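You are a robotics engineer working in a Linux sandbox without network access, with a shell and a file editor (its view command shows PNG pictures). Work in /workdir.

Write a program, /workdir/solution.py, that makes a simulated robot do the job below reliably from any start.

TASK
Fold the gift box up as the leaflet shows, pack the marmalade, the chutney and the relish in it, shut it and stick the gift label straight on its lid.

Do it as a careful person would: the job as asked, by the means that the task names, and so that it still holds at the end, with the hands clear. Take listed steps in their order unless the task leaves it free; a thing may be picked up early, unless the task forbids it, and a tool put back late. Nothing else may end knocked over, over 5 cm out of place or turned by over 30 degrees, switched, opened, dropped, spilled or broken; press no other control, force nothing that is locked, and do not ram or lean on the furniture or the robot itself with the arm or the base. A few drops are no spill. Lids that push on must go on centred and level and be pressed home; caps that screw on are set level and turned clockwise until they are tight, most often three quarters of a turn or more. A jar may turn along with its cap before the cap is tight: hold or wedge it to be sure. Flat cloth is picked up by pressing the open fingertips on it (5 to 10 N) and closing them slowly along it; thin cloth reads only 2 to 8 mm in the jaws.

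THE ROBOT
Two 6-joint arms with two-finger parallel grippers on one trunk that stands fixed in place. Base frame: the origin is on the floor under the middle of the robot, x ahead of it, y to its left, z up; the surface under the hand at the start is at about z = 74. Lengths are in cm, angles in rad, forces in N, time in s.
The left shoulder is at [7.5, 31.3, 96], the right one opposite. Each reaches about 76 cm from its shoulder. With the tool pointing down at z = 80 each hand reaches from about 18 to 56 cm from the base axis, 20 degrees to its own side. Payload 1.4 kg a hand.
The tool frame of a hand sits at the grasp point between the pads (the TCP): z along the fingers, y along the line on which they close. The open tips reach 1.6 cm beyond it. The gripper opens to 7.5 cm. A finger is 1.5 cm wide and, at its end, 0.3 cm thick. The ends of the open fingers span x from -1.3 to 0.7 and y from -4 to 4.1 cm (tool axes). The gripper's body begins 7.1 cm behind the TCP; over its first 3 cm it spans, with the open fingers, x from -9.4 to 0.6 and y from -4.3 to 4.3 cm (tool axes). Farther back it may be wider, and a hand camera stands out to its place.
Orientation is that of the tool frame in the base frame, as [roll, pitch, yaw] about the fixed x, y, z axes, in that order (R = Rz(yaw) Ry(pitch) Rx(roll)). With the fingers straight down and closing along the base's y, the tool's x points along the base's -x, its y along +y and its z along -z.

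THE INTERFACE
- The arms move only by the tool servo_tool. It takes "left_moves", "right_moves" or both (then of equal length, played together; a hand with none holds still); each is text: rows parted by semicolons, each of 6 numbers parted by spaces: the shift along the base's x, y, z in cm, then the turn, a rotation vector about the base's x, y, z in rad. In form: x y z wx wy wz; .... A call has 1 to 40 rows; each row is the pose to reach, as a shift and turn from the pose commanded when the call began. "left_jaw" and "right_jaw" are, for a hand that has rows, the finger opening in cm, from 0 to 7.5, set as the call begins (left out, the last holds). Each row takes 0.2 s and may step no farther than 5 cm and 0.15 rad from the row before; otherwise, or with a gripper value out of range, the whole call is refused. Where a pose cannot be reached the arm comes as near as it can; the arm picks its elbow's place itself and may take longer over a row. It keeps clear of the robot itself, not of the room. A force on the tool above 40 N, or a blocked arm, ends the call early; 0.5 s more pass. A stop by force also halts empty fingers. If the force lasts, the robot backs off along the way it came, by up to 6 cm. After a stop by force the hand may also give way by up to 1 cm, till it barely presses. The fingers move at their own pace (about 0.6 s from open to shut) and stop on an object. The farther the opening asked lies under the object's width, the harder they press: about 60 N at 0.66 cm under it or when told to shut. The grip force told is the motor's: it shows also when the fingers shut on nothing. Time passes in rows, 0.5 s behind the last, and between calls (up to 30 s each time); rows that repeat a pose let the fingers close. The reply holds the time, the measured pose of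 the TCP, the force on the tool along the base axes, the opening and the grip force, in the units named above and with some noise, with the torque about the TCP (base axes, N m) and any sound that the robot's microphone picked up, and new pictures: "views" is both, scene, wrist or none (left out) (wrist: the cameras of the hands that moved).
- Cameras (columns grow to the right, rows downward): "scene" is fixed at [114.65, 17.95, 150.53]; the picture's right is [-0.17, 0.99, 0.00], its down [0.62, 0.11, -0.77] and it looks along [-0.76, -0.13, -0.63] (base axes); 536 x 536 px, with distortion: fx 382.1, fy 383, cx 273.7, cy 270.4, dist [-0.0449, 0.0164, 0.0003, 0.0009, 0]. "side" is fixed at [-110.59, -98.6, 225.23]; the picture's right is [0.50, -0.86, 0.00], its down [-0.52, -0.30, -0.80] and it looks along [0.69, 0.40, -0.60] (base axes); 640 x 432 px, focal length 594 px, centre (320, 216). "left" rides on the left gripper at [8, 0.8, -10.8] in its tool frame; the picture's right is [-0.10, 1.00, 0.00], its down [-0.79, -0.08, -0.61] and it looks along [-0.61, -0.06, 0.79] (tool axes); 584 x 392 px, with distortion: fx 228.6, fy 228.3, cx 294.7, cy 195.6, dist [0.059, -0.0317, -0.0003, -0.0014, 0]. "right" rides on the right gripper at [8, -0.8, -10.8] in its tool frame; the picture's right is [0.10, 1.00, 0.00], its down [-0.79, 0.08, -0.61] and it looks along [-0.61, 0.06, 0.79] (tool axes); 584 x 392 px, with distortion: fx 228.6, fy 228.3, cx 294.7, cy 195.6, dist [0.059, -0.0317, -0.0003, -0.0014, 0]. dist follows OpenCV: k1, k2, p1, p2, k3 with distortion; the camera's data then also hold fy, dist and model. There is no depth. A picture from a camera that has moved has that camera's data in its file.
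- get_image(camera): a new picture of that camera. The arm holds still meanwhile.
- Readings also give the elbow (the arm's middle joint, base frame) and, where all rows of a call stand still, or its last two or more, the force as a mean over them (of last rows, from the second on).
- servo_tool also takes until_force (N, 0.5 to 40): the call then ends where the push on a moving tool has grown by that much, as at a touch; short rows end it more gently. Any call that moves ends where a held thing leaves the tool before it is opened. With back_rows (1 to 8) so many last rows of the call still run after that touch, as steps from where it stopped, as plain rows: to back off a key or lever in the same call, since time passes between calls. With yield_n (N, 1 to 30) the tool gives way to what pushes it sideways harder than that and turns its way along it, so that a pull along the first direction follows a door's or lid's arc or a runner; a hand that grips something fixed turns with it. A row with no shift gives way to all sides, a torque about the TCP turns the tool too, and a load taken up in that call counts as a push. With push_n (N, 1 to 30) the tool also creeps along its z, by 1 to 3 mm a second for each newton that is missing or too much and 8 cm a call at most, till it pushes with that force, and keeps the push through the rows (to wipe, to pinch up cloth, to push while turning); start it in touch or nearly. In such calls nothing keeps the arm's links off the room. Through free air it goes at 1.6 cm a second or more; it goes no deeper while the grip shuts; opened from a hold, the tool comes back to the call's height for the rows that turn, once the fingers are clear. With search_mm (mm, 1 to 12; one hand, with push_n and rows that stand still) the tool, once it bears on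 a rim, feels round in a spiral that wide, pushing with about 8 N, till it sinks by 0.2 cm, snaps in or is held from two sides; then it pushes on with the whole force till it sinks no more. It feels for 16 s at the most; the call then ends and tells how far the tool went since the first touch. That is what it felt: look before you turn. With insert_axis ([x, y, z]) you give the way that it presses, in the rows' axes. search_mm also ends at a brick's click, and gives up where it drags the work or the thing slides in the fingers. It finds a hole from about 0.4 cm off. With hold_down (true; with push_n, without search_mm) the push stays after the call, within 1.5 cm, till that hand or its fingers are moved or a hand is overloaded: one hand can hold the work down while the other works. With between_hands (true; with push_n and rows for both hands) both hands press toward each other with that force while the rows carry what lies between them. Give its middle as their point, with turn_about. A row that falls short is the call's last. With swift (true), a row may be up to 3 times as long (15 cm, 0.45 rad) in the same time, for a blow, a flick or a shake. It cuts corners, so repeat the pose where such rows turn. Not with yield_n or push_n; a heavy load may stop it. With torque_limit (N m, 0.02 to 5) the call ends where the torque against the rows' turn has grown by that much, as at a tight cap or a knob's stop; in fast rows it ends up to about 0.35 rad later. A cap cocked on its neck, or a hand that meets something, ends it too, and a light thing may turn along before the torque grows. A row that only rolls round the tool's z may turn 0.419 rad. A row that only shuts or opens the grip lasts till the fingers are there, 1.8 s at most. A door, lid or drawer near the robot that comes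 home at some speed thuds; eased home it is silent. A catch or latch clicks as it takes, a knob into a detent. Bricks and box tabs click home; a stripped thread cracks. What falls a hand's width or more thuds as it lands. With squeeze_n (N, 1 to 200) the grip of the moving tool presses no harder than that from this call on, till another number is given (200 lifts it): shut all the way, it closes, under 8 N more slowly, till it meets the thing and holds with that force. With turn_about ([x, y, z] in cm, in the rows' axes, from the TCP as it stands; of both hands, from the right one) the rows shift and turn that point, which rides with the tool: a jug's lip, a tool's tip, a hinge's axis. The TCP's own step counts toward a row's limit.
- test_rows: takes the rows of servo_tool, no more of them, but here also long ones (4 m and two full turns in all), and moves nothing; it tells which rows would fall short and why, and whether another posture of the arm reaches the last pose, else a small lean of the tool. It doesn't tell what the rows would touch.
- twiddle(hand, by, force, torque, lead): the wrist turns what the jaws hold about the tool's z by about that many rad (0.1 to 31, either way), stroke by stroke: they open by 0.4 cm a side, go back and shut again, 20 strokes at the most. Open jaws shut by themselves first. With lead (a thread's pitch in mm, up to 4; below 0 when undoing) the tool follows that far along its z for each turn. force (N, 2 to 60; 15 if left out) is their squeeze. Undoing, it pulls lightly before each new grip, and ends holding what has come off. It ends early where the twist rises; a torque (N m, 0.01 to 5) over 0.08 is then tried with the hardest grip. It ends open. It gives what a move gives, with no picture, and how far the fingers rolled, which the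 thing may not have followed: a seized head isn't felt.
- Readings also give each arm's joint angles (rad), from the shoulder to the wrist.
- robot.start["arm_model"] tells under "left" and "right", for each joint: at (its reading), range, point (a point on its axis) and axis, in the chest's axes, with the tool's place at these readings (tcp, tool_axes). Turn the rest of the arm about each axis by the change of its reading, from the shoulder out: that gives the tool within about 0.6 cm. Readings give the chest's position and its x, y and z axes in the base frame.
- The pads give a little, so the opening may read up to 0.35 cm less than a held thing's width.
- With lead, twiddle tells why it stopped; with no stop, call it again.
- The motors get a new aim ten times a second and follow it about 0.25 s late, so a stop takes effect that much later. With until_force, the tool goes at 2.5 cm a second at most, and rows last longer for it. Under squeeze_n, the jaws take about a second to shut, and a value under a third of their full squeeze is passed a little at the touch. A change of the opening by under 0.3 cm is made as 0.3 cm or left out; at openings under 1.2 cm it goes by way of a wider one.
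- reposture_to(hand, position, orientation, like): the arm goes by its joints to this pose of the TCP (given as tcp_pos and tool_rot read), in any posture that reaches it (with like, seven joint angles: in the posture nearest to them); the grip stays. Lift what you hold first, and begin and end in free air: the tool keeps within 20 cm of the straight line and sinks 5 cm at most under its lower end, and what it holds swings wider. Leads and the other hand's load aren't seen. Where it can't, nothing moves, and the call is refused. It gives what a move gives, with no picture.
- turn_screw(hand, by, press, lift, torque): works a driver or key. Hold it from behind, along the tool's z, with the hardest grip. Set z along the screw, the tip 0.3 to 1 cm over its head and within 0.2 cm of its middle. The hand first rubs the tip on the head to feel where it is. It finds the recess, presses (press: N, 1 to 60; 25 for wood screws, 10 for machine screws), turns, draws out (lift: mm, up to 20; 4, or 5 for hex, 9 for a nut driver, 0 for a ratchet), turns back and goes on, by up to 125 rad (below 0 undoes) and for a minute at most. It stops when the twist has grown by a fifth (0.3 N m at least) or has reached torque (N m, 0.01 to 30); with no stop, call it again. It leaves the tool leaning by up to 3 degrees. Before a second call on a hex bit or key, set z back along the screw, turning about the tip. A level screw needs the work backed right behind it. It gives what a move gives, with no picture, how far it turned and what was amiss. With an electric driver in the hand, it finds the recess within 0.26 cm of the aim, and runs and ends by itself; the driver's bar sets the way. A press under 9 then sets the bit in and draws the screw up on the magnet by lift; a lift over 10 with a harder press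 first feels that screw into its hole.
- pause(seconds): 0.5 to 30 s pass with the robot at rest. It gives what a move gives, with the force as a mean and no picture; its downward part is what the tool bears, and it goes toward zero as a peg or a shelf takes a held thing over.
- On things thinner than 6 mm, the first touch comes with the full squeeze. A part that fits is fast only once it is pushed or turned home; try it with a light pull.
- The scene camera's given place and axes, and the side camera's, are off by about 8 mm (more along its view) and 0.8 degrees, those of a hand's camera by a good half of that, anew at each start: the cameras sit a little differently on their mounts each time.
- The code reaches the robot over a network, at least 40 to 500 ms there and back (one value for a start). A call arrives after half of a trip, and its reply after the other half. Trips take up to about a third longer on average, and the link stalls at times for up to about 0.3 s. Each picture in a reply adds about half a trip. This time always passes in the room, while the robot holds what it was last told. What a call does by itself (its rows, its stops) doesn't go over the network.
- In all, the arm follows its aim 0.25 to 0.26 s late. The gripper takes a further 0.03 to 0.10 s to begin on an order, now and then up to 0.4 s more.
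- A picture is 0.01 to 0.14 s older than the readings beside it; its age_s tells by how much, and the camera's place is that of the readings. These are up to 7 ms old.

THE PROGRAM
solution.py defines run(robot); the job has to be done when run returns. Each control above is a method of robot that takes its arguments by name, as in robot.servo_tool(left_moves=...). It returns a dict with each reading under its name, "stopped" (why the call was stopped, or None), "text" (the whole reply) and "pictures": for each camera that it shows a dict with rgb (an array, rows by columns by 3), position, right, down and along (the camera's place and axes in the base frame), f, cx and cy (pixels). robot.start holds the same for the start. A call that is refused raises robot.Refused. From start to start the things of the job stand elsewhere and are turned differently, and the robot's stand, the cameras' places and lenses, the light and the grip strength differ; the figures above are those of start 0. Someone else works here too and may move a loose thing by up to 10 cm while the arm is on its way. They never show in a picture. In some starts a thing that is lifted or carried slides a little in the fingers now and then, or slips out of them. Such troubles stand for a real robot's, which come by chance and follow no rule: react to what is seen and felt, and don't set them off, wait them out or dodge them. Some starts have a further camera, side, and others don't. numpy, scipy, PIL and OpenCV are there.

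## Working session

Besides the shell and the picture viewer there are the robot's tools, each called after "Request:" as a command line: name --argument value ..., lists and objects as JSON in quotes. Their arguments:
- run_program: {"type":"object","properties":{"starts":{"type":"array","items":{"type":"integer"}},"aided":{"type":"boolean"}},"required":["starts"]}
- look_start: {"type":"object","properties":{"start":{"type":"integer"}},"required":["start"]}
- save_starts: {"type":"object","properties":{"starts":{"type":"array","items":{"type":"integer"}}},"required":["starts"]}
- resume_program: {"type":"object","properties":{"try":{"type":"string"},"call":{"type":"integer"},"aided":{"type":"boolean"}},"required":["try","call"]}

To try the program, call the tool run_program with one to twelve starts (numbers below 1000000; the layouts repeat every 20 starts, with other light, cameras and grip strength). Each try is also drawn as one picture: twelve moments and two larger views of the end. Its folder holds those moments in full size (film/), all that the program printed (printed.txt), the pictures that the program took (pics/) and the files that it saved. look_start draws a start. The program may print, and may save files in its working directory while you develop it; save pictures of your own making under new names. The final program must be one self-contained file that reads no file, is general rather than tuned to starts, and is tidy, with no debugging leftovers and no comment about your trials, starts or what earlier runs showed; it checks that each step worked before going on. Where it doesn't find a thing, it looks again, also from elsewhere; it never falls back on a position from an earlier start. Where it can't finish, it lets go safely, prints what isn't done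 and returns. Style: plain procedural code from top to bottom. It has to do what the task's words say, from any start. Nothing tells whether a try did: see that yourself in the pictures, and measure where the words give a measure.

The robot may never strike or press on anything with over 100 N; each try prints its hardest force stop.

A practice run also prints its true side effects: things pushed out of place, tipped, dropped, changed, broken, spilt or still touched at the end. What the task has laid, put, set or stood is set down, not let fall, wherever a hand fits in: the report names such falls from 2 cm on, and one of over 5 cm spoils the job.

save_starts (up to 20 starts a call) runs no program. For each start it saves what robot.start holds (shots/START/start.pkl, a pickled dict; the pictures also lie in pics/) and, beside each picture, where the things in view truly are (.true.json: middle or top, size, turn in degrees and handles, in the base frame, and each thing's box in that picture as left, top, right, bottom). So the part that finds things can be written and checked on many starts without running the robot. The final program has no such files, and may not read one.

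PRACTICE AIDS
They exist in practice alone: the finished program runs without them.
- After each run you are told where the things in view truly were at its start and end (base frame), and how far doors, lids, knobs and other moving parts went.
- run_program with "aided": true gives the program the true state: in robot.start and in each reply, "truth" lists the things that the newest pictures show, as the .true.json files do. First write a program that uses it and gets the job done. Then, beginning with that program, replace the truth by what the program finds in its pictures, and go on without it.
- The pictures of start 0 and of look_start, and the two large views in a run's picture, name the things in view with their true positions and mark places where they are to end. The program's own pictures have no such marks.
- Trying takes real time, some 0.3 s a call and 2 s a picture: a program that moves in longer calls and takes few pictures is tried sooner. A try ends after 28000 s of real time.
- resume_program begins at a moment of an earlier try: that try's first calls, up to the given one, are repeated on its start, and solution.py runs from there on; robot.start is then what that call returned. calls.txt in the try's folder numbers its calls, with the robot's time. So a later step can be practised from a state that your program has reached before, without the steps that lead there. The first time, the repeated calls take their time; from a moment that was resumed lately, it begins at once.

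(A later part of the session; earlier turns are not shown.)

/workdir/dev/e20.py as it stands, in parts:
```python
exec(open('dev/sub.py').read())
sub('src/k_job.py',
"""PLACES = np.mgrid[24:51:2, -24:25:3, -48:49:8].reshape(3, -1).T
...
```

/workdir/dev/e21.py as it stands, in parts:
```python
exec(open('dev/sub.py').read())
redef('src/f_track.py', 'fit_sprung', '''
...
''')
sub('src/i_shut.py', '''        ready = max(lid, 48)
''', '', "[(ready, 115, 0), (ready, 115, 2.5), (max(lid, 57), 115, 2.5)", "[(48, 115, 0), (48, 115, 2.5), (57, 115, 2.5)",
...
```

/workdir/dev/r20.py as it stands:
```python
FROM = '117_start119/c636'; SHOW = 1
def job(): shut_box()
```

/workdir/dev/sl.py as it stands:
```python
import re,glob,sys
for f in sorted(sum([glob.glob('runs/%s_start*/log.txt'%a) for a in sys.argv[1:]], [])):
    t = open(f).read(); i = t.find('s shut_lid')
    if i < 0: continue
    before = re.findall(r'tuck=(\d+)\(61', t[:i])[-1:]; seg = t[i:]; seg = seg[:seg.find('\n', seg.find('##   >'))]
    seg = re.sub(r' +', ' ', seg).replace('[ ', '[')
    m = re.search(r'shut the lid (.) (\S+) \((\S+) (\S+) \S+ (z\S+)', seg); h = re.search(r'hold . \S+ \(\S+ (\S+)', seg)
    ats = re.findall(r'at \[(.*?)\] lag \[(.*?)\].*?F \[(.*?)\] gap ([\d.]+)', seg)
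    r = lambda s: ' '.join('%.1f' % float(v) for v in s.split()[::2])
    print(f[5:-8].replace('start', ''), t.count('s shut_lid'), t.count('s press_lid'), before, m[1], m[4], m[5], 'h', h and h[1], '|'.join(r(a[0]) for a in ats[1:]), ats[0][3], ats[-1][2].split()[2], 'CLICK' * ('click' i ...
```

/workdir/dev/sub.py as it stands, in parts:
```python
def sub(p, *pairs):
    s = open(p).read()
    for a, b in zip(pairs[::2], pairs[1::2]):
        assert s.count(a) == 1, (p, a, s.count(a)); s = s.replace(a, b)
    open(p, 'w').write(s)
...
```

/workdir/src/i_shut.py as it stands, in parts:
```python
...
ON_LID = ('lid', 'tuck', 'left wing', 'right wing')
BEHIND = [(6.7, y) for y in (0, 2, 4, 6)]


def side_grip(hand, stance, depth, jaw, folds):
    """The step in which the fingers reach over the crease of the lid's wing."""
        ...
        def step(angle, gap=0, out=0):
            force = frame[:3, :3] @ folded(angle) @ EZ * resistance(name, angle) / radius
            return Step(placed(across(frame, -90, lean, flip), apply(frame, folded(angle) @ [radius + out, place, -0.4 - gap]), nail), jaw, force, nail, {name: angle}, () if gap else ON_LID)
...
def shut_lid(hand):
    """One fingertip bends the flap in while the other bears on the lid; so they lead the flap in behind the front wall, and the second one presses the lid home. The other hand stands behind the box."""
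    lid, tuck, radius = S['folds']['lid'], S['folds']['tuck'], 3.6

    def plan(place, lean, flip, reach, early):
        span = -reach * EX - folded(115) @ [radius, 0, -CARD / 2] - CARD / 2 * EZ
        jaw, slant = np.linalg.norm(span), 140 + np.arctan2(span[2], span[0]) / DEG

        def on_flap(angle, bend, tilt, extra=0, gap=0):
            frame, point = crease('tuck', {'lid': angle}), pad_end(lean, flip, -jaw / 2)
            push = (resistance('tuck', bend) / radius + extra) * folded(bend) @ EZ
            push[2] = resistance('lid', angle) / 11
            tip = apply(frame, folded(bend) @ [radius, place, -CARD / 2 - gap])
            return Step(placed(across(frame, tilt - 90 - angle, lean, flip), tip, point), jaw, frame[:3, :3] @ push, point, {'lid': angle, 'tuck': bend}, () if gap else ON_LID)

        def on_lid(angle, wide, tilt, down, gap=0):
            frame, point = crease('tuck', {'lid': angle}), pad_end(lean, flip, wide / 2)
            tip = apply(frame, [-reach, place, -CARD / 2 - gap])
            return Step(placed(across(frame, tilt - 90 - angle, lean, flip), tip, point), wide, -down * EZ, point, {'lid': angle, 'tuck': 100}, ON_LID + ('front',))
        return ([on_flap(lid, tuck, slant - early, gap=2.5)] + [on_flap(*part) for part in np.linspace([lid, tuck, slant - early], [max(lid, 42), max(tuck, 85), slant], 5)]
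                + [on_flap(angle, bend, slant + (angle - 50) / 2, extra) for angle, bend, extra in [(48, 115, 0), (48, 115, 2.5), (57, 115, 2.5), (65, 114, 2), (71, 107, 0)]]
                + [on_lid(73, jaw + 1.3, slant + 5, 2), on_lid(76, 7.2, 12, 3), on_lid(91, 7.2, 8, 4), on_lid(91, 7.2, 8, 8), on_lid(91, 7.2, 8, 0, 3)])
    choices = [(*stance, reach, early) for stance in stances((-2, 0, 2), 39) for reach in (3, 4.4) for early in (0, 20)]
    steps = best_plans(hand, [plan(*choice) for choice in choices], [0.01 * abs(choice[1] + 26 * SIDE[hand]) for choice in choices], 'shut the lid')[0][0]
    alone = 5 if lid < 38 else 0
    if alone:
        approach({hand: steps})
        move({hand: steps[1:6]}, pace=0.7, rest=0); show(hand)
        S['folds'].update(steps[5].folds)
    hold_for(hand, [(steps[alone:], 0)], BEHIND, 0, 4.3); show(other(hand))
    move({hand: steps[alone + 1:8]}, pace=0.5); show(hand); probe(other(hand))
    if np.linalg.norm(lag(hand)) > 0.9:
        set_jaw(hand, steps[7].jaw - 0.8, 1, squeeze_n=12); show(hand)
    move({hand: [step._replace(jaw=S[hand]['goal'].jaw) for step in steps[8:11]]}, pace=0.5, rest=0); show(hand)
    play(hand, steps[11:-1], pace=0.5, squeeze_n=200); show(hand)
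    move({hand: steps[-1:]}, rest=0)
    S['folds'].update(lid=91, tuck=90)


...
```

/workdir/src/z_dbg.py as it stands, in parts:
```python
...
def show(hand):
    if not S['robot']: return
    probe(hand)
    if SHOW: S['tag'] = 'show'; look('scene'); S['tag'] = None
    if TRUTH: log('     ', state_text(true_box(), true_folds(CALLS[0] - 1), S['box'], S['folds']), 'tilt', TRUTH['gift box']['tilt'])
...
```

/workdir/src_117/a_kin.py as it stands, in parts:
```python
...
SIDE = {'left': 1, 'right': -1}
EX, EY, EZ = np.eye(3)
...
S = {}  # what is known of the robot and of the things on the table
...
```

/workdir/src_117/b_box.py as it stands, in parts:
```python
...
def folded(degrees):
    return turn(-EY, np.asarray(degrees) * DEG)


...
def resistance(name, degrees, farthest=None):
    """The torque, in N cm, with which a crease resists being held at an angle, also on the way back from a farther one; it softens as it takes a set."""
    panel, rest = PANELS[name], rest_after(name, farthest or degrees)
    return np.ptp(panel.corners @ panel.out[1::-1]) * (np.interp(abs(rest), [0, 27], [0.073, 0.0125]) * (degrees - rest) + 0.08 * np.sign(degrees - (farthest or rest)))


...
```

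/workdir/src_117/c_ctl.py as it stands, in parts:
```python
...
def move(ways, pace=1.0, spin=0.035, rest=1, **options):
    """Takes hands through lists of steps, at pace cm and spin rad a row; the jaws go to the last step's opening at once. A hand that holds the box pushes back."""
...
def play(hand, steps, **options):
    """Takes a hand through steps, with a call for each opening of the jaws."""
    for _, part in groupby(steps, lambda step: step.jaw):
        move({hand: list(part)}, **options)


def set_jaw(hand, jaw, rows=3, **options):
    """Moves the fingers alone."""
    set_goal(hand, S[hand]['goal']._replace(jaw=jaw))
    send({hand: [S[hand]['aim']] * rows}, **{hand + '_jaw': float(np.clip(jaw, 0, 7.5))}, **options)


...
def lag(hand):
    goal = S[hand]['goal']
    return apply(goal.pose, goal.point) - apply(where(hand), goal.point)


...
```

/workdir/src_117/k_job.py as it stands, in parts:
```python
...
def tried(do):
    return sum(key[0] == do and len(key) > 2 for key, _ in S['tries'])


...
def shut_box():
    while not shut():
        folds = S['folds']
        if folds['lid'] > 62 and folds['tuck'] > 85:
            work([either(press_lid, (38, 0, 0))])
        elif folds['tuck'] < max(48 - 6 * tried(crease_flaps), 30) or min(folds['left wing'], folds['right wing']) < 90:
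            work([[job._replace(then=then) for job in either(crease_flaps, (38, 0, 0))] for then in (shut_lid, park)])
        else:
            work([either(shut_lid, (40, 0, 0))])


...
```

```bash
cd /workdir; cat > dev/e22.py <<'E'
exec(open('dev/sub.py').read())
sub('src/i_shut.py',
"[(48, 115, 0), (48, 115, 2.5), (57, 115, 2.5), (65, 114, 2), (71, 107, 0)]]", "LEAD_IN]",
"BEHIND = [(6.7, y) for y in (0, 2, 4, 6)]\n", "BEHIND = [(6.7, y) for y in (0, 2, 4, 6)]\n# The lid's angle, the flap's angle and the further push on it; the flap is bent while its edge is well above the front wall.\nLEAD_IN = [(38, 100, 0), (37, 115, 2), (48, 115, 2.5), (57, 115, 2.5), (65, 114, 2), (71, 107, 0)]\n",
"""    if np.linalg.norm(lag(hand)) > 0.9:
        set_jaw(hand, steps[7].jaw - 0.8, 1, squeeze_n=12); show(hand)
    move({hand: [step._replace(jaw=S[hand]['goal'].jaw) for step in steps[8:11]]}, pace=0.5, rest=0); show(hand)
    play(hand, steps[11:-1], pace=0.5, squeeze_n=200); show(hand)
""", """    move({hand: steps[8:12]}, pace=0.5, rest=0); show(hand)
    play(hand, steps[12:-1], pace=0.5); show(hand)
""")
sub('src/k_job.py', "max(48 - 6 * tried(crease_flaps), 30)", "max(48 - 6 * tried(crease_flaps) - 18 * tried(shut_lid), 30)")
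E
python3 dev/e22.py; diff src_117/i_shut.py src/i_shut.py; ./mkr dev/r20.py
```

```text
4a5,6
> # The lid's angle, the flap's angle and the further push on it; the flap is bent while its edge is well above the front wall.
> LEAD_IN = [(38, 100, 0), (37, 115, 2), (48, 115, 2.5), (57, 115, 2.5), (65, 114, 2), (71, 107, 0)]
101d102
<         ready = max(lid, 48)
103c104
<                 + [on_flap(angle, bend, slant + (angle - 50) / 2, extra) for angle, bend, extra in [(ready, 115, 0), (ready, 115, 2.5), (max(lid, 57), 115, 2.5), (65, 114, 2), (71, 107, 0)]]
---
>                 + [on_flap(angle, bend, slant + (angle - 50) / 2, extra) for angle, bend, extra in LEAD_IN]
107,113c108,116
<     approach({hand: steps})
<     move({hand: steps[1:6]}, pace=0.7, rest=0); show(hand)
<     S['folds'].update(steps[5].folds)
<     hold_for(hand, [(steps[5:], 0)], BEHIND, 0, 4.3)
<     move({hand: steps[6:8]}, pace=0.5); show(hand)
<     move({hand: steps[8:11]}, pace=0.5, rest=0); show(hand)
<     play(hand, steps[11:-1], pace=0.5); show(hand)
---
>     alone = 5 if lid < 38 else 0
>     if alone:
>         approach({hand: steps})
>         move({hand: steps[1:6]}, pace=0.7, rest=0); show(hand)
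>         S['folds'].update(steps[5].folds)
>     hold_for(hand, [(steps[alone:], 0)], BEHIND, 0, 4.3); show(other(hand))
>     move({hand: steps[alone + 1:8]}, pace=0.5); show(hand); probe(other(hand))
>     move({hand: steps[8:12]}, pace=0.5, rest=0); show(hand)
>     play(hand, steps[12:-1], pace=0.5); show(hand)
```

Request:
resume_program --try "117_start119" --call 636 --aided true

```text
start 119: the program ran to its end; ended at 1401 s after 50 calls; force stops 0; side effects: none; picture: runs/119_start119/film.png
truly, at the start (base frame, cm): gift box middle [31.7, -2.8, 74.1], turned -44.0 degrees; marmalade middle [25.0, 40.2, 76.7], turned -125.0 degrees; gift box inside top [32.0, -2.6, 74.3], turned -44.0 degrees; chutney middle [32.3, 36.6, 76.7], turned -116.0 degrees; relish middle [39.7, 32.9, 76.7], turned -107.0 degrees; gift label middle [45.3, -39.9, 81.5], turned -55.0 degrees; gift box left lid wing middle [36.1, 17.6, 74.1], turned to 0.0 degrees (shut 90.0, open 0.0); gift box left back ear middle [29.2, 11.8, 74.1], turned to 0.0 degrees (shut 90.0, open 0.0); gift box front wall middle [25.6, -9.2, 74.1], turned to 0.0 degrees (shut 90.0, open 0.0); jar tray middle [32.3, 36.6, 74.6], turned -116.0 degrees; gift box left front ear middle [17.0, -0.8, 74.1], turned to -0.0 degrees (shut 90.0, open 0.0); gift box left outer wall middle [22.3, 6.3, 74.1], turned to -0.0 degrees (shut 90.0, open 0.0); gift box lid middle [44.0, 9.8, 74.1], turned to -0.0 degrees (shut 90.0, open 0.0); gift box back wall middle [37.9, 3.6, 74.1], turned to -0.0 degrees (shut 90.0, open 0.0); gift box right front ear middle [34.3, -17.5, 74.1], turned to -0.0 degrees (shut 90.0, open 0.0); gift box tuck flap middle [49.8, 15.8, 74.1], turned to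 -0.0 degrees (shut 90.0, open 0.0)
truly, at the end (base frame, cm): gift box middle [41.5, 6.6, 74.1], turned -94.0 degrees; gift label middle [45.3, -39.9, 81.5], turned -55.0 degrees; gift box left wall top middle [42.1, 16.1, 80.7], turned to 89.3 degrees (shut 90.0, open 0.0); gift box right wall top middle [40.8, -2.9, 80.7], turned to 85.6 degrees (shut 90.0, open 0.0); gift box left lid wing middle [42.2, 14.7, 78.1], turned to 103.0 degrees (shut 90.0, open 0.0); gift box left outer wall middle [42.2, 16.4, 77.4], turned to 89.6 degrees (shut 90.0, open 0.0); gift box left inner wall middle [42.1, 15.7, 77.5], turned to 90.1 degrees (shut 90.0, open 0.0); gift box lid middle [41.5, 6.6, 80.4], turned to 91.2 degrees (shut 90.0, open 0.0); gift box right lid wing middle [41.0, -1.6, 78.1], turned to 103.0 degrees (shut 90.0, open 0.0); gift box right outer wall middle [40.8, -3.3, 77.4], turned to 89.6 degrees (shut 90.0, open 0.0); gift box right inner wall middle [40.9, -2.5, 77.5], turned to 93.7 degrees (shut 90.0, open 0.0); gift box front wall middle [35.8, 7.0, 77.4], turned to 89.2 degrees (shut 90.0, open 0.0); gift box tuck flap middle [36.1, 6.9, 77.3], turned to 88.4 degrees (shut 90.0, open 0.0); gift box back wall middle [47.1, 6.2, 77.4], turned to 91.2 degrees (shut 90.0, open 0.0); jar tray middle [32.3, 36.6, 74.6], turned -116.0 degrees; gift box leaflet middle [73.3, 3.8, 87.3], turned -81.0 degrees
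truly, parts that move: gift box left lid wing turns from 90 (shut) to 0 (open) degrees: 0 at the start, 0 to 103.5 on the way, 103 at the end; gift box left back ear turns from 90 (shut) to 0 (open) degrees: 0 at the start, 0 to 0 on the way, 0 at the end; gift box front wall turns from 90 (shut) to 0 (open) degrees: 0 at the start, 0 to 90.1 on the way, 89.2 at the end; gift box left front ear turns from 90 (shut) to 0 (open) degrees: -0 at the start, -0 to 89.5 on the way, 89.5 at the end; gift box left outer wall turns from 90 (shut) to 0 (open) degrees: -0 at the start, -0 to 89.6 on the way, 89.6 at the end; gift box lid turns from 90 (shut) to 0 (open) degrees: -0 at the start, -6.2 to 91.2 on the way, 91.2 at the end; gift box back wall turns from 90 (shut) to 0 (open) degrees: -0 at the start, -0 to 91.2 on the way, 91.2 at the end; gift box right front ear turns from 90 (shut) to 0 (open) degrees: -0 at the start, -0 to 89.5 on the way, 89.5 at the end
real 286 cpu 13 jobs 2
```

```bash
cd /workdir; cut -c1-200 runs/119_start119/log.txt
```

```text
636 ## 1318s shut_lid r 
636   shut the lid r -0.26 (5.7 -1.5 21.2 z+3+4-7 x+2-8-4) (-2.1 -1.5 11.6 z+3+4-7 x+2-8-4) (-6.0 -1.5 6.4 z+1+4-8 x+1-8-4)
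636   tight: step 11 of 17 front#1 -0.26
640 glance 0.58 [-0.17 -0.18]
641      at [-5.06 -2.51 12.41] lag [0.39 0.51 0.32] rot [ 1. -1.  0.] F [4. 2. 2.] gap 3.8 0.1
642       43 6 10 (0.0 -0.0 0) lid=49(-5) ri=94(90) rt=86(90) tuck=79(51) tilt 0
642   hold l 0.22 (6.6 -0.1 4.4 z-3-4-7 x-2+8-4) (-1.9 -1.5 13.6 z+3+4-8 x+1-8-4)
646 glance 0.50 [-0.14  0.19]
647      at [ 6.91 -0.22  4.63] lag [-0.29  0.09 -0.23] rot [ 1.  0. -0.] F [ 2. -0.  1.] gap 0.0 46.4
648       43 6 10 (0.0 -0.0 0) lid=49(42) rt=86(90) tuck=79(85) tilt 0
649      at [-4.59 -2.57 10.78] lag [1.81 0.57 1.52] rot [ 2. -4. -1.] F [-8. -3.  2.] gap 3.83 1.4
650       43 6 10 (0.0 -0.0 0) lid=53(42) rt=86(90) tuck=100(85) tilt 0
650      at [5.96 0.17 3.83] lag [ 0.65 -0.3   0.57] rot [-1. -2. -1.] F [-3.  2. -1.] gap 0.0 46.3
651      at [-4.51 -2.6   7.01] lag [-0.51  0.6  -0.4 ] rot [1. 0. 1.] F [-2. -1.  5.] gap 3.83 2.8
652       43 6 11 (0.1 -0.2 1) lid=71(42) rt=86(90) tuck=112(85) tilt 0
654      at [ 0.03 -1.46  9.  ] lag [-2.38 -0.54 -2.38] rot [-1.  6.  0.] F [ 1. -0. 17.] gap 7.1 3.8
655       42 6 8 (-0.8 0.2 -2) lid=59(42) rt=86(90) tuck=102(85) tilt 0
664 ##   > q0.55 42 6 9 (-1.1 -0.0 -1) lid=40(91) tuck=51(90)
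664 ## 1363s shut_lid l 
664   shut the lid l -0.16 (-2.7 1.5 15.8 z+1-4-8 x+1+8-4) (-1.5 1.5 11.2 z+1-4-8 x+1+8-4) (-4.6 1.5 6.4 z+1-4-8 x+1+8-4)
664   tight: step 11 of 17 front#23 -0.16
664   hold r -0.01 (6.7 -5.9 4.4 z-1+5-7 x-7-4-3) (-2.7 1.5 15.8 z+1-4-8 x+1+8-4)
668 glance 0.43 [-0.03 -0.19] [0.08 0.01]
669      at [ 6.98 -6.14  4.14] lag [-0.3   0.28  0.26] rot [-0.  0.  1.] F [ 3. -0.  2.] gap 0.0 45.6
670       41 6 7 (-0.3 0.0 -1) ri=94(90) rt=86(90) tilt 0
671      at [-2.68  2.61 11.63] lag [-0.1  -0.61  0.66] rot [-2.  1. -0.] F [-9.  4.  1.] gap 4.59 1.6
672       42 7 -2 (-0.1 0.6 -11) lid=44(40) ri=94(90) rt=86(90) tuck=115(51) tilt 0
672      at [ 6.05 -6.16  4.2 ] lag [0.63 0.31 0.2 ] rot [ 0. -2.  1.] F [ 0. -2.  1.] gap 0.0 46.0
673      at [-3.81  2.88  7.26] lag [-1.21 -0.88 -0.65] rot [-1.  3. -2.] F [-1.  0.  3.] gap 4.62 3.1
674       42 7 -4 (0.1 0.7 -13) lid=71(40) ri=94(90) rt=86(90) tuck=114(51) tilt 0
676      at [-0.96  2.13  6.28] lag [ 0.01 -0.13  0.37] rot [-0. -0. -0.] F [ 2. -2.  6.] gap 7.26 1.2
677       42 6 -4 (-0.0 0.5 -13) lid=91(40) ri=94(90) rt=86(90) tuck=88(51) tilt 0
686 ##   > q0.44 42 7 -4 (-0.1 0.5 -13) lid=86(91) TRUE lid=91
686 {'servo_tool': (20, 220), 'right': (4, 6), 'scene': (14, 28), 'side': (4, 5), 'left': (4, 7), 'reposture_to': (4, 6)}
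```

```bash
cd /workdir; python3 dev/sl.py 114 116 117 | cut -c1-150; cat > dev/e23.py <<'E'
exec(open('dev/sub.py').read())
sub('src/i_shut.py',
"push = (resistance('tuck', bend) / radius + extra) * folded(bend) @ EZ", "push = resistance('tuck', bend) / radius * folded(bend) @ EZ",
"jaw, frame[:3, :3] @ push, point,", "jaw, frame[:3, :3] @ push + extra * inward, point,",
"lid, tuck, radius = S['folds']['lid'], S['folds']['tuck'], 3.6", "lid, tuck, radius, inward = S['folds']['lid'], S['folds']['tuck'], 3.6, S['box'][:3, 0]",
"on_lid(73, jaw + 1.3, slant + 5, 2)", "on_lid(73, jaw + 1.3, 10, 2)",
"    move({hand: steps[8:12]}, pace=0.5, rest=0); show(hand)\n",
"    lacking = np.clip(2.5 * (lag(hand) @ inward - 0.3), 0, 4) * inward\n    move({hand: [step._replace(force=step.force + lacking) for step in steps[8:10]]}, pace=0.5, rest=0); show(hand)\n    move({hand: [steps[10]._replace(force=steps[10].force + lacking / 2), steps[11]]}, pace=0.5, rest=0); show(hand)\n")
E
python3 dev/e23.py; ./mkr dev/r20.py; grep -n "def move" -A48 src/c_ctl.py; grep -n "def hold_for" -A28 src/*.py
```

```text
114_45 1 0 ['51'] l 1.5 z+1-4-8 h -3.9 -3.8 10.4|-4.0 7.5|-1.1 6.2 4.54 7. 
114_47 1 0 ['48'] l 1.5 z+1-4-8 h -1.8 -3.8 10.2|-4.1 7.6|-1.1 6.2 4.51 6.  lid=86
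114_49 1 0 ['48'] l 1.5 z+1-4-8 h -3.9 -4.0 10.3|-4.2 7.3|-0.8 6.5 4.54 6.  lid=84
114_50 1 0 ['57'] l 1.5 z+1-4-8 h -3.9 -4.2 9.7|-4.4 7.1|-0.7 6.3 4.5 8. 
114_51 1 0 ['35'] l -0.5 z+1-6-7 h -3.8 -3.6 10.4|-4.2 7.8|-0.8 6.2 4.61 7.  lid=85
114_52 1 0 ['45'] l 1.5 z+1-4-8 h -1.9 -4.2 10.1|-4.3 7.2|-0.8 6.4 4.55 7.  lid=85
114_53 1 0 ['48'] l -0.5 z+1-6-7 h 0.1 -4.0 10.1|-4.2 7.3|-1.1 6.1 4.58 9.  lid=84
114_54 1 0 [] l 1.5 z+1-4-8 h -3.8 -4.0 10.3|-4.2 7.3|-0.9 6.3 4.52 8.  lid=84 tuck=94
114_59 1 0 ['44'] l 1.5 z+1-4-8 h -3.9 -3.8 10.2|-4.0 7.5|-1.0 6.1 4.55 6.  lid=85
116_55 1 0 ['44'] l 1.5 z+1-4-8 h -1.9 -4.1 10.1|-4.3 7.1|-1.1 6.2 4.52 6. 
116_56 1 0 ['44'] l -0.5 z+1-6-7 h -3.9 -3.5 10.5|-3.7 8.1|-0.7 6.3 4.51 8. 
116_60 1 0 ['52'] l 1.5 z+1-6-7 h -1.9 -3.9 10.0|-4.2 7.4|-0.5 6.2 4.51 7.  lid=86
116_62 1 0 [] l -0.5 z+1-6-7 h -1.8 -3.7 9.9|-4.2 7.5|-0.5 6.4 4.64 11. 
116_66 1 0 ['43'] l 1.5 z+1-4-8 h -5.9 -4.2 10.1|-4.2 7.2|-1.1 6.2 4.54 6.  lid=86
116_68 1 0 ['51'] l 1.5 z+1-4-8 h -3.9 -4.1 10.1|-4.3 7.3|-1.1 6.1 4.56 7.  lid=95 tuck=84
116_72 1 0 ['47'] l 1.5 z+1-4-8 h -3.9 -4.2 10.3|-4.5 7.0|-0.8 6.5 4.5 9.  lid=85
116_77 1 0 ['43'] l 1.5 z+1-4-8 h -3.9 -4.3 9.8|-4.2 7.2|-1.2 6.2 4.48 7.  lid=84
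116_81 1 0 ['4'] l 1.5 z+1-4-8 h -3.9 -3.9 10.1|-4.3 7.2|-1.1 5.9 4.49 7.  lid=85
117_100 1 0 ['55'] l 1.5 z+1-4-8 h -3.9 -4.2 10.0|-4.3 7.1|-0.9 6.1 4.55 7.  lid=85
117_102 1 0 ['57'] l 1.5 z+1-6-7 h 0.2 -4.1 10.0|-4.2 7.1|-0.8 6.4 4.59 7.  lid=86
117_103 4 0 ['47'] l 1.5 z+1-6-7 h -5.9 -4.9 9.4|-5.2 7.3|-1.3 6.8 4.56 15.  lid=53 tuck=37
117_104 1 0 ['52'] l 1.5 z+1-4-8 h -3.9 -3.9 10.0|-4.2 7.2|-1.0 6.2 4.55 8. 
117_107 1 0 ['45'] l 1.5 z+1-4-8 h -1.8 -3.9 10.3|-4.3 7.3|-1.3 6.1 4.5 6. 
117_111 1 0 ['50'] l 1.5 z+1-4-8 h -5.9 -4.3 10.2|-4.2 7.2|-1.0 6.2 4.52 6. 
117_113 1 0 ['48'] l 1.5 z+1-4-8 h -3.9 -3.7 10.4|-4.2 7.5|-0.7 6.2 4.51 6. 
117_115 1 0 ['54'] l 1.5 z+1-4-8 h -5.9 -3.7 10.2|-4.1 7.5|-0.6 6.2 4.5 8.  lid=83
117_117 1 0 ['54'] l -0.5 z+1-4-8 h -3.9 -4.0 10.0|-4.2 7.3|-0.9 6.3 4.51 7.  lid=84 tuck=97
117_119 4 0 ['51'] r -1.5 z+3+4-7 h -0.1 -5.0 9.5|-5.0 6.7|-2.3 6.9 3.8 13.  lid=52 tuck=46
123:def move(ways, pace=1.0, spin=0.035, rest=1, **options):
124-    """Takes hands through lists of steps, at pace cm and spin rad a row; the jaws go to the last step's opening at once. A hand that holds the box pushes back."""
125-    if not S['robot']:
126-        for hand, steps in ways.items():
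127-            set_goal(hand, steps[-1])
128-        return
129-    for hand, steps in list(ways.items()):
130-        holder = S[other(hand)]
131-        if holder['holding'] and not holder['goal'].jaw and any(np.any(step.force) for step in steps + [S[hand]['goal']]):
132-            ways.setdefault(other(hand), [holder['goal']._replace(force=np.r_[-step.force[:2], holder['goal'].force[2]]) for step in steps])
133-    aims = {hand: [] for hand in ways}
134-    for hand in ways:
135-        S[hand]['want'] = motor_angles(hand)
136-        if ways[hand][-1].jaw != S[hand]['goal'].jaw:
137-            options[hand + '_jaw'] = float(np.clip(ways[hand][-1].jaw, 0, 7.5))
138-    for together in zip(*ways.values()):
139-        legs = [(hand, S[hand]['goal'], step) for hand, step in zip(ways, together)]
140-        count = max(int(max(*np.divide(apart(a.pose, b.pose), [pace, spin]), np.linalg.norm(b.force - a.force) / 3) - 1e-6) + 1 for _, a, b in legs)
141-        for hand, a, b in legs:
142-            aims[hand] += [aim_for(hand, between(a.pose, b.pose, t), a.force + t * (b.force - a.force), b.point) for t in np.arange(1, count + 1) / count]
143-            set_goal(hand, b)
144-    send({hand: rows + rows[-1:] * rest for hand, rows in aims.items()}, **options)
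145-
146-
147-def play(hand, steps, **options):
148-    """Takes a hand through steps, with a call for each opening of the jaws."""
149-    for _, part in groupby(steps, lambda step: step.jaw):
150-        move({hand: list(part)}, **options)
151-
152-
153-def set_jaw(hand, jaw, rows=3, **options):
154-    """Moves the fingers alone."""
155-    set_goal(hand, S[hand]['goal']._replace(jaw=jaw))
156-    send({hand: [S[hand]['aim']] * rows}, **{hand + '_jaw': float(np.clip(jaw, 0, 7.5))}, **options)
157-
158-
159-def let_go(hand):
160-    """Takes a hand off the card that it presses or grips."""
161-    arm, goal = S[hand], S[hand]['goal']
162-    arm['holding'] = False
163-    if (goal.touch or np.any(goal.force)) and not arm['laden']:
164-        jaw = max(goal.jaw, 3.5 * bool(goal.touch))
165-        if jaw > goal.jaw or np.any(goal.force):
166-            move({hand: [Step(goal.pose, jaw)]}, rest=0, squeeze_n=200)
167-        ends = np.array([shift(far * unit(up * EZ - goal.pose[:3, 2])) @ goal.pose for far in (4, 6, 8) for up in (0, 0.5, 3)] + [goal.pose])
168-        room = np.minimum(slack(hand, Step(ends, jaw)), slack(hand, Step(ends)))
169-        if room[-1] < 0.2:
170-            move({hand: [Step(ends[np.argmax(np.minimum(room[:-1], 0.2))], jaw)]}, rest=0)
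171-        set_goal(hand, Step(*arm['goal'][:2]))
src/g_fold.py:54:def hold_for(hand, rated, spots, force=18, level=CARD):
src/g_fold.py-55-    """Picks the plan for a hand and the place of the other hand that go together best, holds the box down there and takes the hand to its start."""
src/g_fold.py-56-    holder, scenes = other(hand), [step.folds for step in rated[0][0] if step.folds]
src/g_fold.py-57-    if min(box_room(S['box'][None], changes) for changes in scenes) < min(0.3, box_room(S['box'][None]) - 0.1):
src/g_fold.py-58-        raise Trouble('the card has no room to be folded')
src/g_fold.py-59-    holds, spare = presses(holder, [(x, y * SIDE[holder]) for x, y in spots], scenes[::-1], force, level)
src/g_fold.py-60-    balls = bodies(holder, holds)
src/g_fold.py-61-    stays = (np.abs(holds.pose - S[holder]['goal'].pose) < [0.05, 0.05, 0.05, 0.5]).all((1, 2)) & S[holder]['holding']
src/g_fold.py-62-    room = np.array([np.min([arms_slack(balls, bodies(hand, step)) for step in steps[::-2]], 0) for steps, _ in rated])
src/g_fold.py-63-    spin = np.array([np.max([abs(np.cross(apply(step.pose, step.point) - apply(holds.pose, TIP), step.force)[:, 2]) for step in steps], 0) for steps, _ in rated])
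src/g_fold.py-64-    costs = 0.03 * spin + 0.04 * np.linalg.norm(apply(holds.pose, TIP) - S['box'][:3, 3], axis=1) + tightness(spare) + 3 * tightness(room / 5) + 0.7 * holds.pose[:, 2, 2] - stays + 99 * (room < 0) + [[cost] for _, cost in rated]
src/g_fold.py-65-    plan, hold = np.unravel_index(costs.argmin(), costs.shape)
src/g_fold.py-66-    say('hold', holder, min(spare[hold], room[plan, hold]), Step(holds.pose[hold]), rated[plan][0][1])
src/g_fold.py-67-    if room[plan, hold] < 0:
src/g_fold.py-68-        raise Trouble('the hands have no room side by side')
src/g_fold.py-69-    T, steps = holds.pose[hold], rated[plan][0]
src/g_fold.py-70-    goals = {one: way for one, way, idle in [(holder, [Step(shift(2 * EZ) @ T)], stays[hold]), (hand, steps, S[hand]['laden'] or S[hand]['goal'] is steps[0])] if not idle}
src/g_fold.py-71-    if goals:
src/g_fold.py-72-        approach(goals)
src/g_fold.py-73-    if holder in goals:
src/g_fold.py-74-        move({holder: [Step(T), Step(T, force=holds.force)]}, pace=0.7, rest=0)
src/g_fold.py-75-        S[holder]['holding'] = True
src/g_fold.py-76-    return steps
src/g_fold.py-77-
src/g_fold.py-78-
src/g_fold.py-79-def slide_box(target, force=7):
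src/g_fold.py-80-    """Slides the blank over the table under the fingertips of both hands."""
src/g_fold.py-81-    start = S['box']
src/g_fold.py-82-    scenes = [{'box': between(start, target, t)} for t in np.linspace(0.24, 1.2, 5)]  # the card creeps back under the fingers
```

Request:
resume_program --try "117_start119" --call 636 --aided true

```text
start 119: the program ran to its end; ended at 1367 s after 30 calls; force stops 0; side effects: none; picture: runs/120_start119/film.png
truly, at the start (base frame, cm): gift box middle [31.7, -2.8, 74.1], turned -44.0 degrees; marmalade middle [25.0, 40.2, 76.7], turned -125.0 degrees; gift box inside top [32.0, -2.6, 74.3], turned -44.0 degrees; chutney middle [32.3, 36.6, 76.7], turned -116.0 degrees; relish middle [39.7, 32.9, 76.7], turned -107.0 degrees; gift label middle [45.3, -39.9, 81.5], turned -55.0 degrees; gift box left lid wing middle [36.1, 17.6, 74.1], turned to 0.0 degrees (shut 90.0, open 0.0); gift box left back ear middle [29.2, 11.8, 74.1], turned to 0.0 degrees (shut 90.0, open 0.0); gift box front wall middle [25.6, -9.2, 74.1], turned to 0.0 degrees (shut 90.0, open 0.0); jar tray middle [32.3, 36.6, 74.6], turned -116.0 degrees; gift box left front ear middle [17.0, -0.8, 74.1], turned to -0.0 degrees (shut 90.0, open 0.0); gift box left outer wall middle [22.3, 6.3, 74.1], turned to -0.0 degrees (shut 90.0, open 0.0); gift box lid middle [44.0, 9.8, 74.1], turned to -0.0 degrees (shut 90.0, open 0.0); gift box back wall middle [37.9, 3.6, 74.1], turned to -0.0 degrees (shut 90.0, open 0.0); gift box right front ear middle [34.3, -17.5, 74.1], turned to -0.0 degrees (shut 90.0, open 0.0); gift box tuck flap middle [49.8, 15.8, 74.1], turned to -0.0 degrees (shut 90.0, open 0.0)
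truly, at the end (base frame, cm): gift label middle [45.3, -39.9, 81.5], turned -55.0 degrees; gift box left wall top middle [40.9, 15.5, 80.7], turned to 89.4 degrees (shut 90.0, open 0.0); gift box right wall top middle [43.8, -3.4, 80.7], turned to 85.7 degrees (shut 90.0, open 0.0); gift box left lid wing middle [41.2, 14.1, 78.1], turned to 103.2 degrees (shut 90.0, open 0.0); gift box left outer wall middle [40.9, 15.8, 77.4], turned to 89.6 degrees (shut 90.0, open 0.0); gift box left inner wall middle [41.0, 15.1, 77.5], turned to 90.0 degrees (shut 90.0, open 0.0); gift box lid middle [42.4, 6.0, 80.4], turned to 91.2 degrees (shut 90.0, open 0.0); gift box right lid wing middle [43.7, -2.0, 78.1], turned to 103.2 degrees (shut 90.0, open 0.0); gift box right inner wall middle [43.7, -3.0, 77.5], turned to 93.6 degrees (shut 90.0, open 0.0); gift box right outer wall middle [43.8, -3.7, 77.4], turned to 89.6 degrees (shut 90.0, open 0.0); gift box back wall middle [47.9, 6.9, 77.4], turned to 91.2 degrees (shut 90.0, open 0.0); gift box tuck flap middle [37.0, 5.2, 77.3], turned to 88.4 degrees (shut 90.0, open 0.0); gift box front wall middle [36.7, 5.2, 77.4], turned to 89.2 degrees (shut 90.0, open 0.0); jar tray middle [32.3, 36.6, 74.6], turned -116.0 degrees; gift box leaflet middle [73.3, 3.8, 87.3], turned -81.0 degrees; label feeder middle [48.7, -37.6, 77.7], turned -55.0 degrees
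truly, parts that move: gift box left lid wing turns from 90 (shut) to 0 (open) degrees: 0 at the start, 0 to 103.5 on the way, 103.2 at the end; gift box left back ear turns from 90 (shut) to 0 (open) degrees: 0 at the start, 0 to 0 on the way, 0 at the end; gift box front wall turns from 90 (shut) to 0 (open) degrees: 0 at the start, 0 to 89.5 on the way, 89.2 at the end; gift box left front ear turns from 90 (shut) to 0 (open) degrees: -0 at the start, -0 to 89.5 on the way, 89.5 at the end; gift box left outer wall turns from 90 (shut) to 0 (open) degrees: -0 at the start, -0 to 89.6 on the way, 89.6 at the end; gift box lid turns from 90 (shut) to 0 (open) degrees: -0 at the start, -6.2 to 91.2 on the way, 91.2 at the end; gift box back wall turns from 90 (shut) to 0 (open) degrees: -0 at the start, -0 to 91.2 on the way, 91.2 at the end; gift box right front ear turns from 90 (shut) to 0 (open) degrees: -0 at the start, -0 to 89.5 on the way, 89.5 at the end
real 157 cpu 8 jobs 1
```

```bash
cd /workdir; cut -c1-200 runs/120_start119/log.txt
```

```text
636 ## 1318s shut_lid r 
636   shut the lid r -0.26 (5.7 -1.5 21.2 z+3+4-7 x+2-8-4) (-2.1 -1.5 11.6 z+3+4-7 x+2-8-4) (-6.0 -1.5 6.4 z+1+4-8 x+1-8-4)
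636   tight: step 11 of 17 front#1 -0.26
640 glance 0.57 [-0.09 -0.16]
641      at [-4.99 -2.52 12.34] lag [0.32 0.52 0.4 ] rot [ 1. -1.  1.] F [4. 3. 2.] gap 3.8 0.1
642       43 6 10 (0.0 -0.0 0) lid=49(-5) ri=94(90) rt=86(90) tuck=80(51) tilt 0
642   hold l 0.22 (6.6 -0.1 4.4 z-3-4-7 x-2+8-4) (-1.9 -1.5 13.6 z+3+4-8 x+1-8-4)
646 glance 0.48 [-0.04  0.11]
647      at [ 6.65 -0.08  3.93] lag [-0.04 -0.04  0.47] rot [ 0. -1. -0.] F [ 2. -1.  1.] gap 0.0 45.7
648       43 6 10 (0.0 -0.0 0) lid=49(42) rt=86(90) tuck=80(85) tilt 0
649      at [-3.31 -2.59 11.58] lag [0.53 0.59 0.71] rot [ 2. -1.  0.] F [-8. -4.  3.] gap 3.83 1.2
650       43 6 10 (0.0 -0.0 0) lid=47(42) rt=86(90) tuck=115(85) tilt 0
650      at [6.01 0.23 3.77] lag [ 0.6  -0.35  0.63] rot [-1. -2. -0.] F [ 8. -2.  0.] gap 0.0 45.8
651      at [-3.97 -2.76  9.03] lag [-0.25  0.76  0.04] rot [ 1. -0.  1.] F [-0.  2.  2.] gap 3.83 2.0
652       43 6 10 (0.0 -0.0 0) lid=62(42) rt=86(90) tuck=115(85) tilt 0
653      at [-4.54 -2.46  6.83] lag [-0.48  0.46 -0.22] rot [-0.  0.  1.] F [-0. -0.  4.] gap 3.83 1.9
654       43 6 10 (0.0 -0.0 0) lid=72(42) rt=86(90) tuck=114(85) tilt 0
656      at [-2.27 -2.33  6.36] lag [-0.08  0.33  0.26] rot [1. 0. 0.] F [-0. -0.  8.] gap 7.26 1.4
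657       42 6 9 (-0.4 -0.1 -1) lid=91(42) rt=86(90) tilt 0
666 ##   > q0.48 42 6 8 (-0.5 -0.1 -1) 
666 {'servo_tool': (12, 122), 'right': (2, 3), 'scene': (9, 16), 'side': (3, 4), 'left': (2, 3), 'reposture_to': (2, 2)}
```

```bash
cd /workdir; cat > dev/e24.py <<'E'
exec(open('dev/sub.py').read())
sub('src/i_shut.py',
"    move({hand: [step._replace(force=step.force + lacking) for step in steps[8:10]]}, pace=0.5, rest=0); show(hand)\n    move({hand: [steps[10]._replace(force=steps[10].force + lacking / 2), steps[11]]}, pace=0.5, rest=0); show(hand)\n",
"    move({hand: [step._replace(force=step.force + share * lacking) for step, share in zip(steps[8:12], (1, 1, 0.5, 0))]}, pace=0.5, rest=0); show(hand)\n",
"[0.01 * abs(choice[1] + 26 * SIDE[hand]) for choice in choices], 'shut the lid'", "[0.01 * abs(choice[1] + 26 * SIDE[hand]) - 0.2 * choice[3] for choice in choices], 'shut the lid'")
E
python3 dev/e24.py; for f in c_ctl f_track g_fold h_pack k_job; do diff src_117/$f.py src/$f.py; done; cat src/j_label.py; cat dr
```

```text
184,188c184,190
< def fit_sprung(views):
<     """Seeks the card as it stands when the tabs of its sides have not held."""
<     folds, sides = S['folds'], [side for side in SIDE if roll(side) > 150]
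<     S['folds'] = {**folds, 'front': 73, 'back': 66, **{side + part: angle for side in sides for part, angle in [(' outer', 48), (' top', 41), (' inner', 63)]}}
<     found = fit_card(views, [card_state()])
---
> def fit_sprung(views, sides):
>     """Seeks the card as it stands when the tabs of some sides have not held."""
>     folds = S['folds']
>     S['folds'] = {**folds, **{side + part: angle for side in sides for part, angle in [(' outer', 48), (' top', 41), (' inner', 63)]}}
>     if not any(map(locked, SIDE)):
>         S['folds'].update(front=73, back=66)
>     found = fit_card(views, [card_state()]); log('sprung', sides, found[1], [round(found[0][STATE.index(side + ' outer')]) for side in sides])
196,198c198,202
<     if fit < 0.42 and max(map(roll, SIDE)) > 150 and not any(map(packed, JARS)):
<         sprung = fit_sprung(views)
<         state, fit = sprung if sprung[1] > fit + 0.1 else (state, fit)
---
>     rolled = [side for side in SIDE if roll(side) > 150 and state[STATE.index(side + ' outer')] > 70 and not any(map(packed, JARS))]
>     sagging = state[STATE.index('back')] < 77
>     if doubtful := [side for side in rolled if fit < 0.42 or sagging or S['seen'][STATE.index(side + ' outer')] < 70]:
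>         sprung = fit_sprung(views, doubtful)
>         state, fit = sprung if sprung[1] > fit + (0 if sagging else 0.1 if fit < 0.42 else 0.05) else (state, fit)
319c319
<     start, under = S['folds'][outer], np.clip(apply(panel_frames()[inner], [0, s * 22, 0])[2] - TABLE - 0.6 - 0.15 * (S['retry'] % 2), 0.25, 1.5)
---
>     start, under = S['folds'][outer], np.clip(apply(panel_frames()[inner], [0, s * 22, 0])[2] - TABLE - 0.6 - (0, 0.35, 0.15, 0.5)[S['retry'] % 4], 0.25, 1.5)
424c424
<     choices = [(first, last, lean, flip) for first, last in [(0, 0), (0, 1.5), (0, -1.5), (1, -1), (-1, 1)] for lean in range(-42, 43, 6) for flip in (1, -1)]
---
>     choices = [(first, last, lean, flip) for first, last in [(0, 0), (0, 1.5), (0, -1.5), (1, -1), (-1, 1)] for lean in range(-42, 43, 6) for flip in (1, -1) if last * lean > -55 or S['patience'] > 4]
430a431,433
>     if opening(hand) > 2.8:
>         play(hand, steps[13:], rest=0)
>         raise Trouble('the inner wall has not come down')
184c184
<         elif folds['tuck'] < max(48 - 6 * tried(crease_flaps), 30) or min(folds['left wing'], folds['right wing']) < 90:
---
>         elif folds['tuck'] < max(48 - 6 * tried(crease_flaps) - 18 * tried(shut_lid), 30) or min(folds['left wing'], folds['right wing']) < 90:
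# ---------------------------------------------------------------- the label

LABEL_SEAT = np.array([0.15, -2.2, 6.62])
PEEL_EDGE = pose(turn(EZ, np.pi), [-1.5, 0, 0])
NO_SLIP = np.eye(4)
NIPS = [(lean, flip) for lean in range(-40, 41, 10) for flip in (1, -1)]  # how the fingers may lie on the label


def label_grip(label, stance, jaw, out=0, up=0, back=0):
    """The step in which the fingers reach over the near end of a label."""
    tilt, lean, flip = stance
    frame = label @ PEEL_EDGE
    tip = apply(frame, [out, 0, up] + (1.1 + back) * folded(tilt) @ EZ)
    return Step(placed(across(frame, tilt, lean, flip), tip, pad_end(lean, flip, 0)), jaw, touch=ON_LID)


def seek_label(hand):
    for away in ([-2, 0, 18], [-4, 0, 32], [-2, 0, 18], [2, 0, 20]):
        label = S['blocks']['feeder'].pose
        views = [look_at(hand, label[:3, 3], away)]
        label, fit = find_label(views, label); log('label', fit, label[:3, 3] - TRUTH['gift label']['centre'] if TRUTH else '', (heading(label) / DEG - TRUTH['gift label']['yaw'] + 90) % 360 - 180 if TRUTH else '')
        if fit > 0.5:
            return note_label(label)
        label, fit = find_feeder(views)
        if fit > 0.5:
            note_label(label)
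    raise Trouble('the label is not to be found')


def taking_plan(hand, nip):
    """Steps that grip the label's free end and peel it off the feeder, and their cost."""
    def plan(tilt):
        grip, jaw = partial(label_grip, S['blocks']['feeder'].pose, (tilt, *nip)), 1.7 + 5.5 * np.cos(tilt * DEG)
        return [grip(jaw, back=4), grip(jaw, back=np.interp(tilt, [-60, -38], [0, -0.4])), grip(0, -0.5, 3), grip(0, -1.5, 8)]
    tilts = np.array([-38, -45, -53, -60, -68])
    return best_plans(hand, [plan(tilt) for tilt in tilts], 0.0008 * (tilts + 75) ** 2 + 0.012 * abs(nip[0]), 'take the label')[0]


def laying_plan(hand, nip, slip=NO_SLIP):
    """Steps that set the label's far end on the lid, lay it down and let go of it, and their cost."""
    def plan(tilt):
        grip, slopes = partial(label_grip, S['box'] @ shift(LABEL_SEAT) @ inv(slip), (tilt, *nip)), np.array([1, 1, 0.5, 0]) * (90 + tilt) * DEG
        return [grip(0, 5.75 * (np.cos(a) - 1), 5.75 * np.sin(a) + up) for a, up in zip(slopes, (3.5, 0, 0, 0))] + [grip(1, up=0.3), grip(1, up=0.3, out=4)]
    tilts = range(-73, -37, 7)
    return best_plans(hand, [plan(tilt) for tilt in tilts], [0.01 * tilt for tilt in tilts], 'lay the label')[0]


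def label_slip(hand, nip):
    """How the label has slid in the fingers, if the other hand's camera plainly shows that it has."""
    meant, helper = where(hand) @ inv(label_grip(np.eye(4), (-90, *nip), 0).pose), other(hand)
    view = look_at(helper, meant[:3, 3], S['box'][:3, :3] @ [4, 2 * SIDE[helper], 20])
    off, fit = find_label([view._replace(pose=inv(meant) @ view.pose)], np.eye(4)); log('hover', off[:2, 3], heading(off) / DEG, fit, apply(inv(meant), TRUTH['gift label']['centre']) if TRUTH else '')
    return off if fit > 0.5 and (abs(heading(off)) > 6 * DEG or abs(off[1, 3]) > 1.4) else NO_SLIP


def press_label(hand, steps):
    """The other hand presses the label on while this one lets go of it, and then all over."""
    helper = other(hand)
    holds, spare = presses(helper, LABEL_SEAT[:2] + [[0.8, 0], [2.2, 1.2 * SIDE[helper]]], [], 8, LABEL_SEAT[2])
    room = np.min([arms_slack(bodies(helper, holds), bodies(hand, step)) for step in steps], 0)
    astray = np.linalg.norm(apply(holds.pose, NAIL) - apply(S['box'], LABEL_SEAT), axis=1)
    best = np.argmin(tightness(spare) + 3 * tightness(room / 3) + 0.7 * holds.pose[:, 2, 2] + 0.3 * astray)
    T = holds.pose[best]; say('press', helper, min(spare[best], room[best]), Step(T))
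    if room[best] < (-1.3 if S['robot'] else -0.5):
        raise Trouble('the hands have no room side by side')
    travel({helper: [Step(shift(2 * EZ) @ T)]})
    move({helper: [Step(T), Step(T, force=holds.force)]}, pace=0.5); probe(helper, 'press')
    S[hand]['laden'] = False
    move({hand: steps}, pace=0.4); label_now('free')
    park(hand)
    dabs = [Step(T), Step(shift(1.8 * EZ) @ T)]
    for x, y in [(2.8, -1.7), (2.8, 1.7), (0, 1.7), (0, -1.7), (-2.8, -1.7), (-2.8, 1.7)]:
        at = placed(T[:3, :3], apply(S['box'], LABEL_SEAT + [x, y, 0.3]), NAIL)
        dabs += [Step(shift(1.8 * EZ) @ at), Step(at)] + [Step(at, force=holds.force)] * 2 + [Step(at), Step(shift(1.8 * EZ) @ at)]
    move({helper: dabs}); label_now('done')


def take_label(hand, steps):
    """Jaws that shut on more than the label have the feeder's edge too, and grip again farther out."""
    travel({hand: steps})
    for out in (0, 0.6, 1.1):
        move({hand: [steps[1]._replace(pose=shift(-out * S['blocks']['feeder'].pose[:3, 0]) @ steps[1].pose)]}, pace=0.6); probe(hand, 'at')
        set_jaw(hand, 0, 1, squeeze_n=20); probe(hand, 'soft')
        if opening(hand) < 0.13:
            break
        set_jaw(hand, steps[1].jaw, 1)
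    check(opening(hand) < 0.13, "the fingers catch the feeder's edge")
    set_jaw(hand, 0, 1, squeeze_n=200); probe(hand, 'shut')
    gap, S[hand]['laden'] = opening(hand), True
    move({hand: steps[2:]}, pace=0.5); probe(hand, 'peeled')
    check(gap + opening(hand) > 0.015 and np.linalg.norm(lag(hand)) < 3, 'the label has not come off the feeder')


def move_label(hand):
    if S['robot']:
        seek_label(hand)
    OFF.append(1)  # dbg
    nip = cheapest(NIPS, partial(taking_plan, hand), partial(laying_plan, hand))
    OFF.pop(); log('nip', nip)  # dbg
    take, lay = taking_plan(hand, nip)[0], laying_plan(hand, nip)[0]
    take_label(hand, take)
    carry(hand, lay[:1], 6 * EZ); label_now('above')
    slip = label_slip(hand, nip) if S['robot'] else NO_SLIP
    if slip is not NO_SLIP or not box_unmoved(SIDE):
        survey([other(hand)])
        lay = laying_plan(hand, nip, slip)[0]
        carry(hand, lay[:1], 6 * EZ)
    move({hand: lay[:4]}, pace=0.4); probe(hand, 'laid'); label_now('laid')
    press_label(hand, lay[4:])


def label_on_lid():
    """The label's pose against its place on the lid, if the last survey shows it there."""
    seat = S['box'] @ shift(LABEL_SEAT)
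    label, fit = find_label([view for view in S['views'] if view.name in SIDE], seat); log('labelled', fit, inbox(label[:3, 3]), heading(inv(S['box']) @ label) / DEG)
    return inv(seat) @ label if fit > 0.3 else None


#!/bin/bash
cd /workdir; export OMP_NUM_THREADS=1; timeout 570 python3 dev/dry.py $1 > /tmp/a 2>&1 & timeout 570 python3 dev/dry.py $2 > /tmp/b 2>&1; wait; cat /tmp/a /tmp/b | sed -E 's/ \[[-0-9 ]+\] /m/g; s/[pj]\.[lr];//g; s/_[a-z]*\././g; s/there is no room on the table to go on//; s/e\.([lr]);/\1;/g' | cut -c1-300
```

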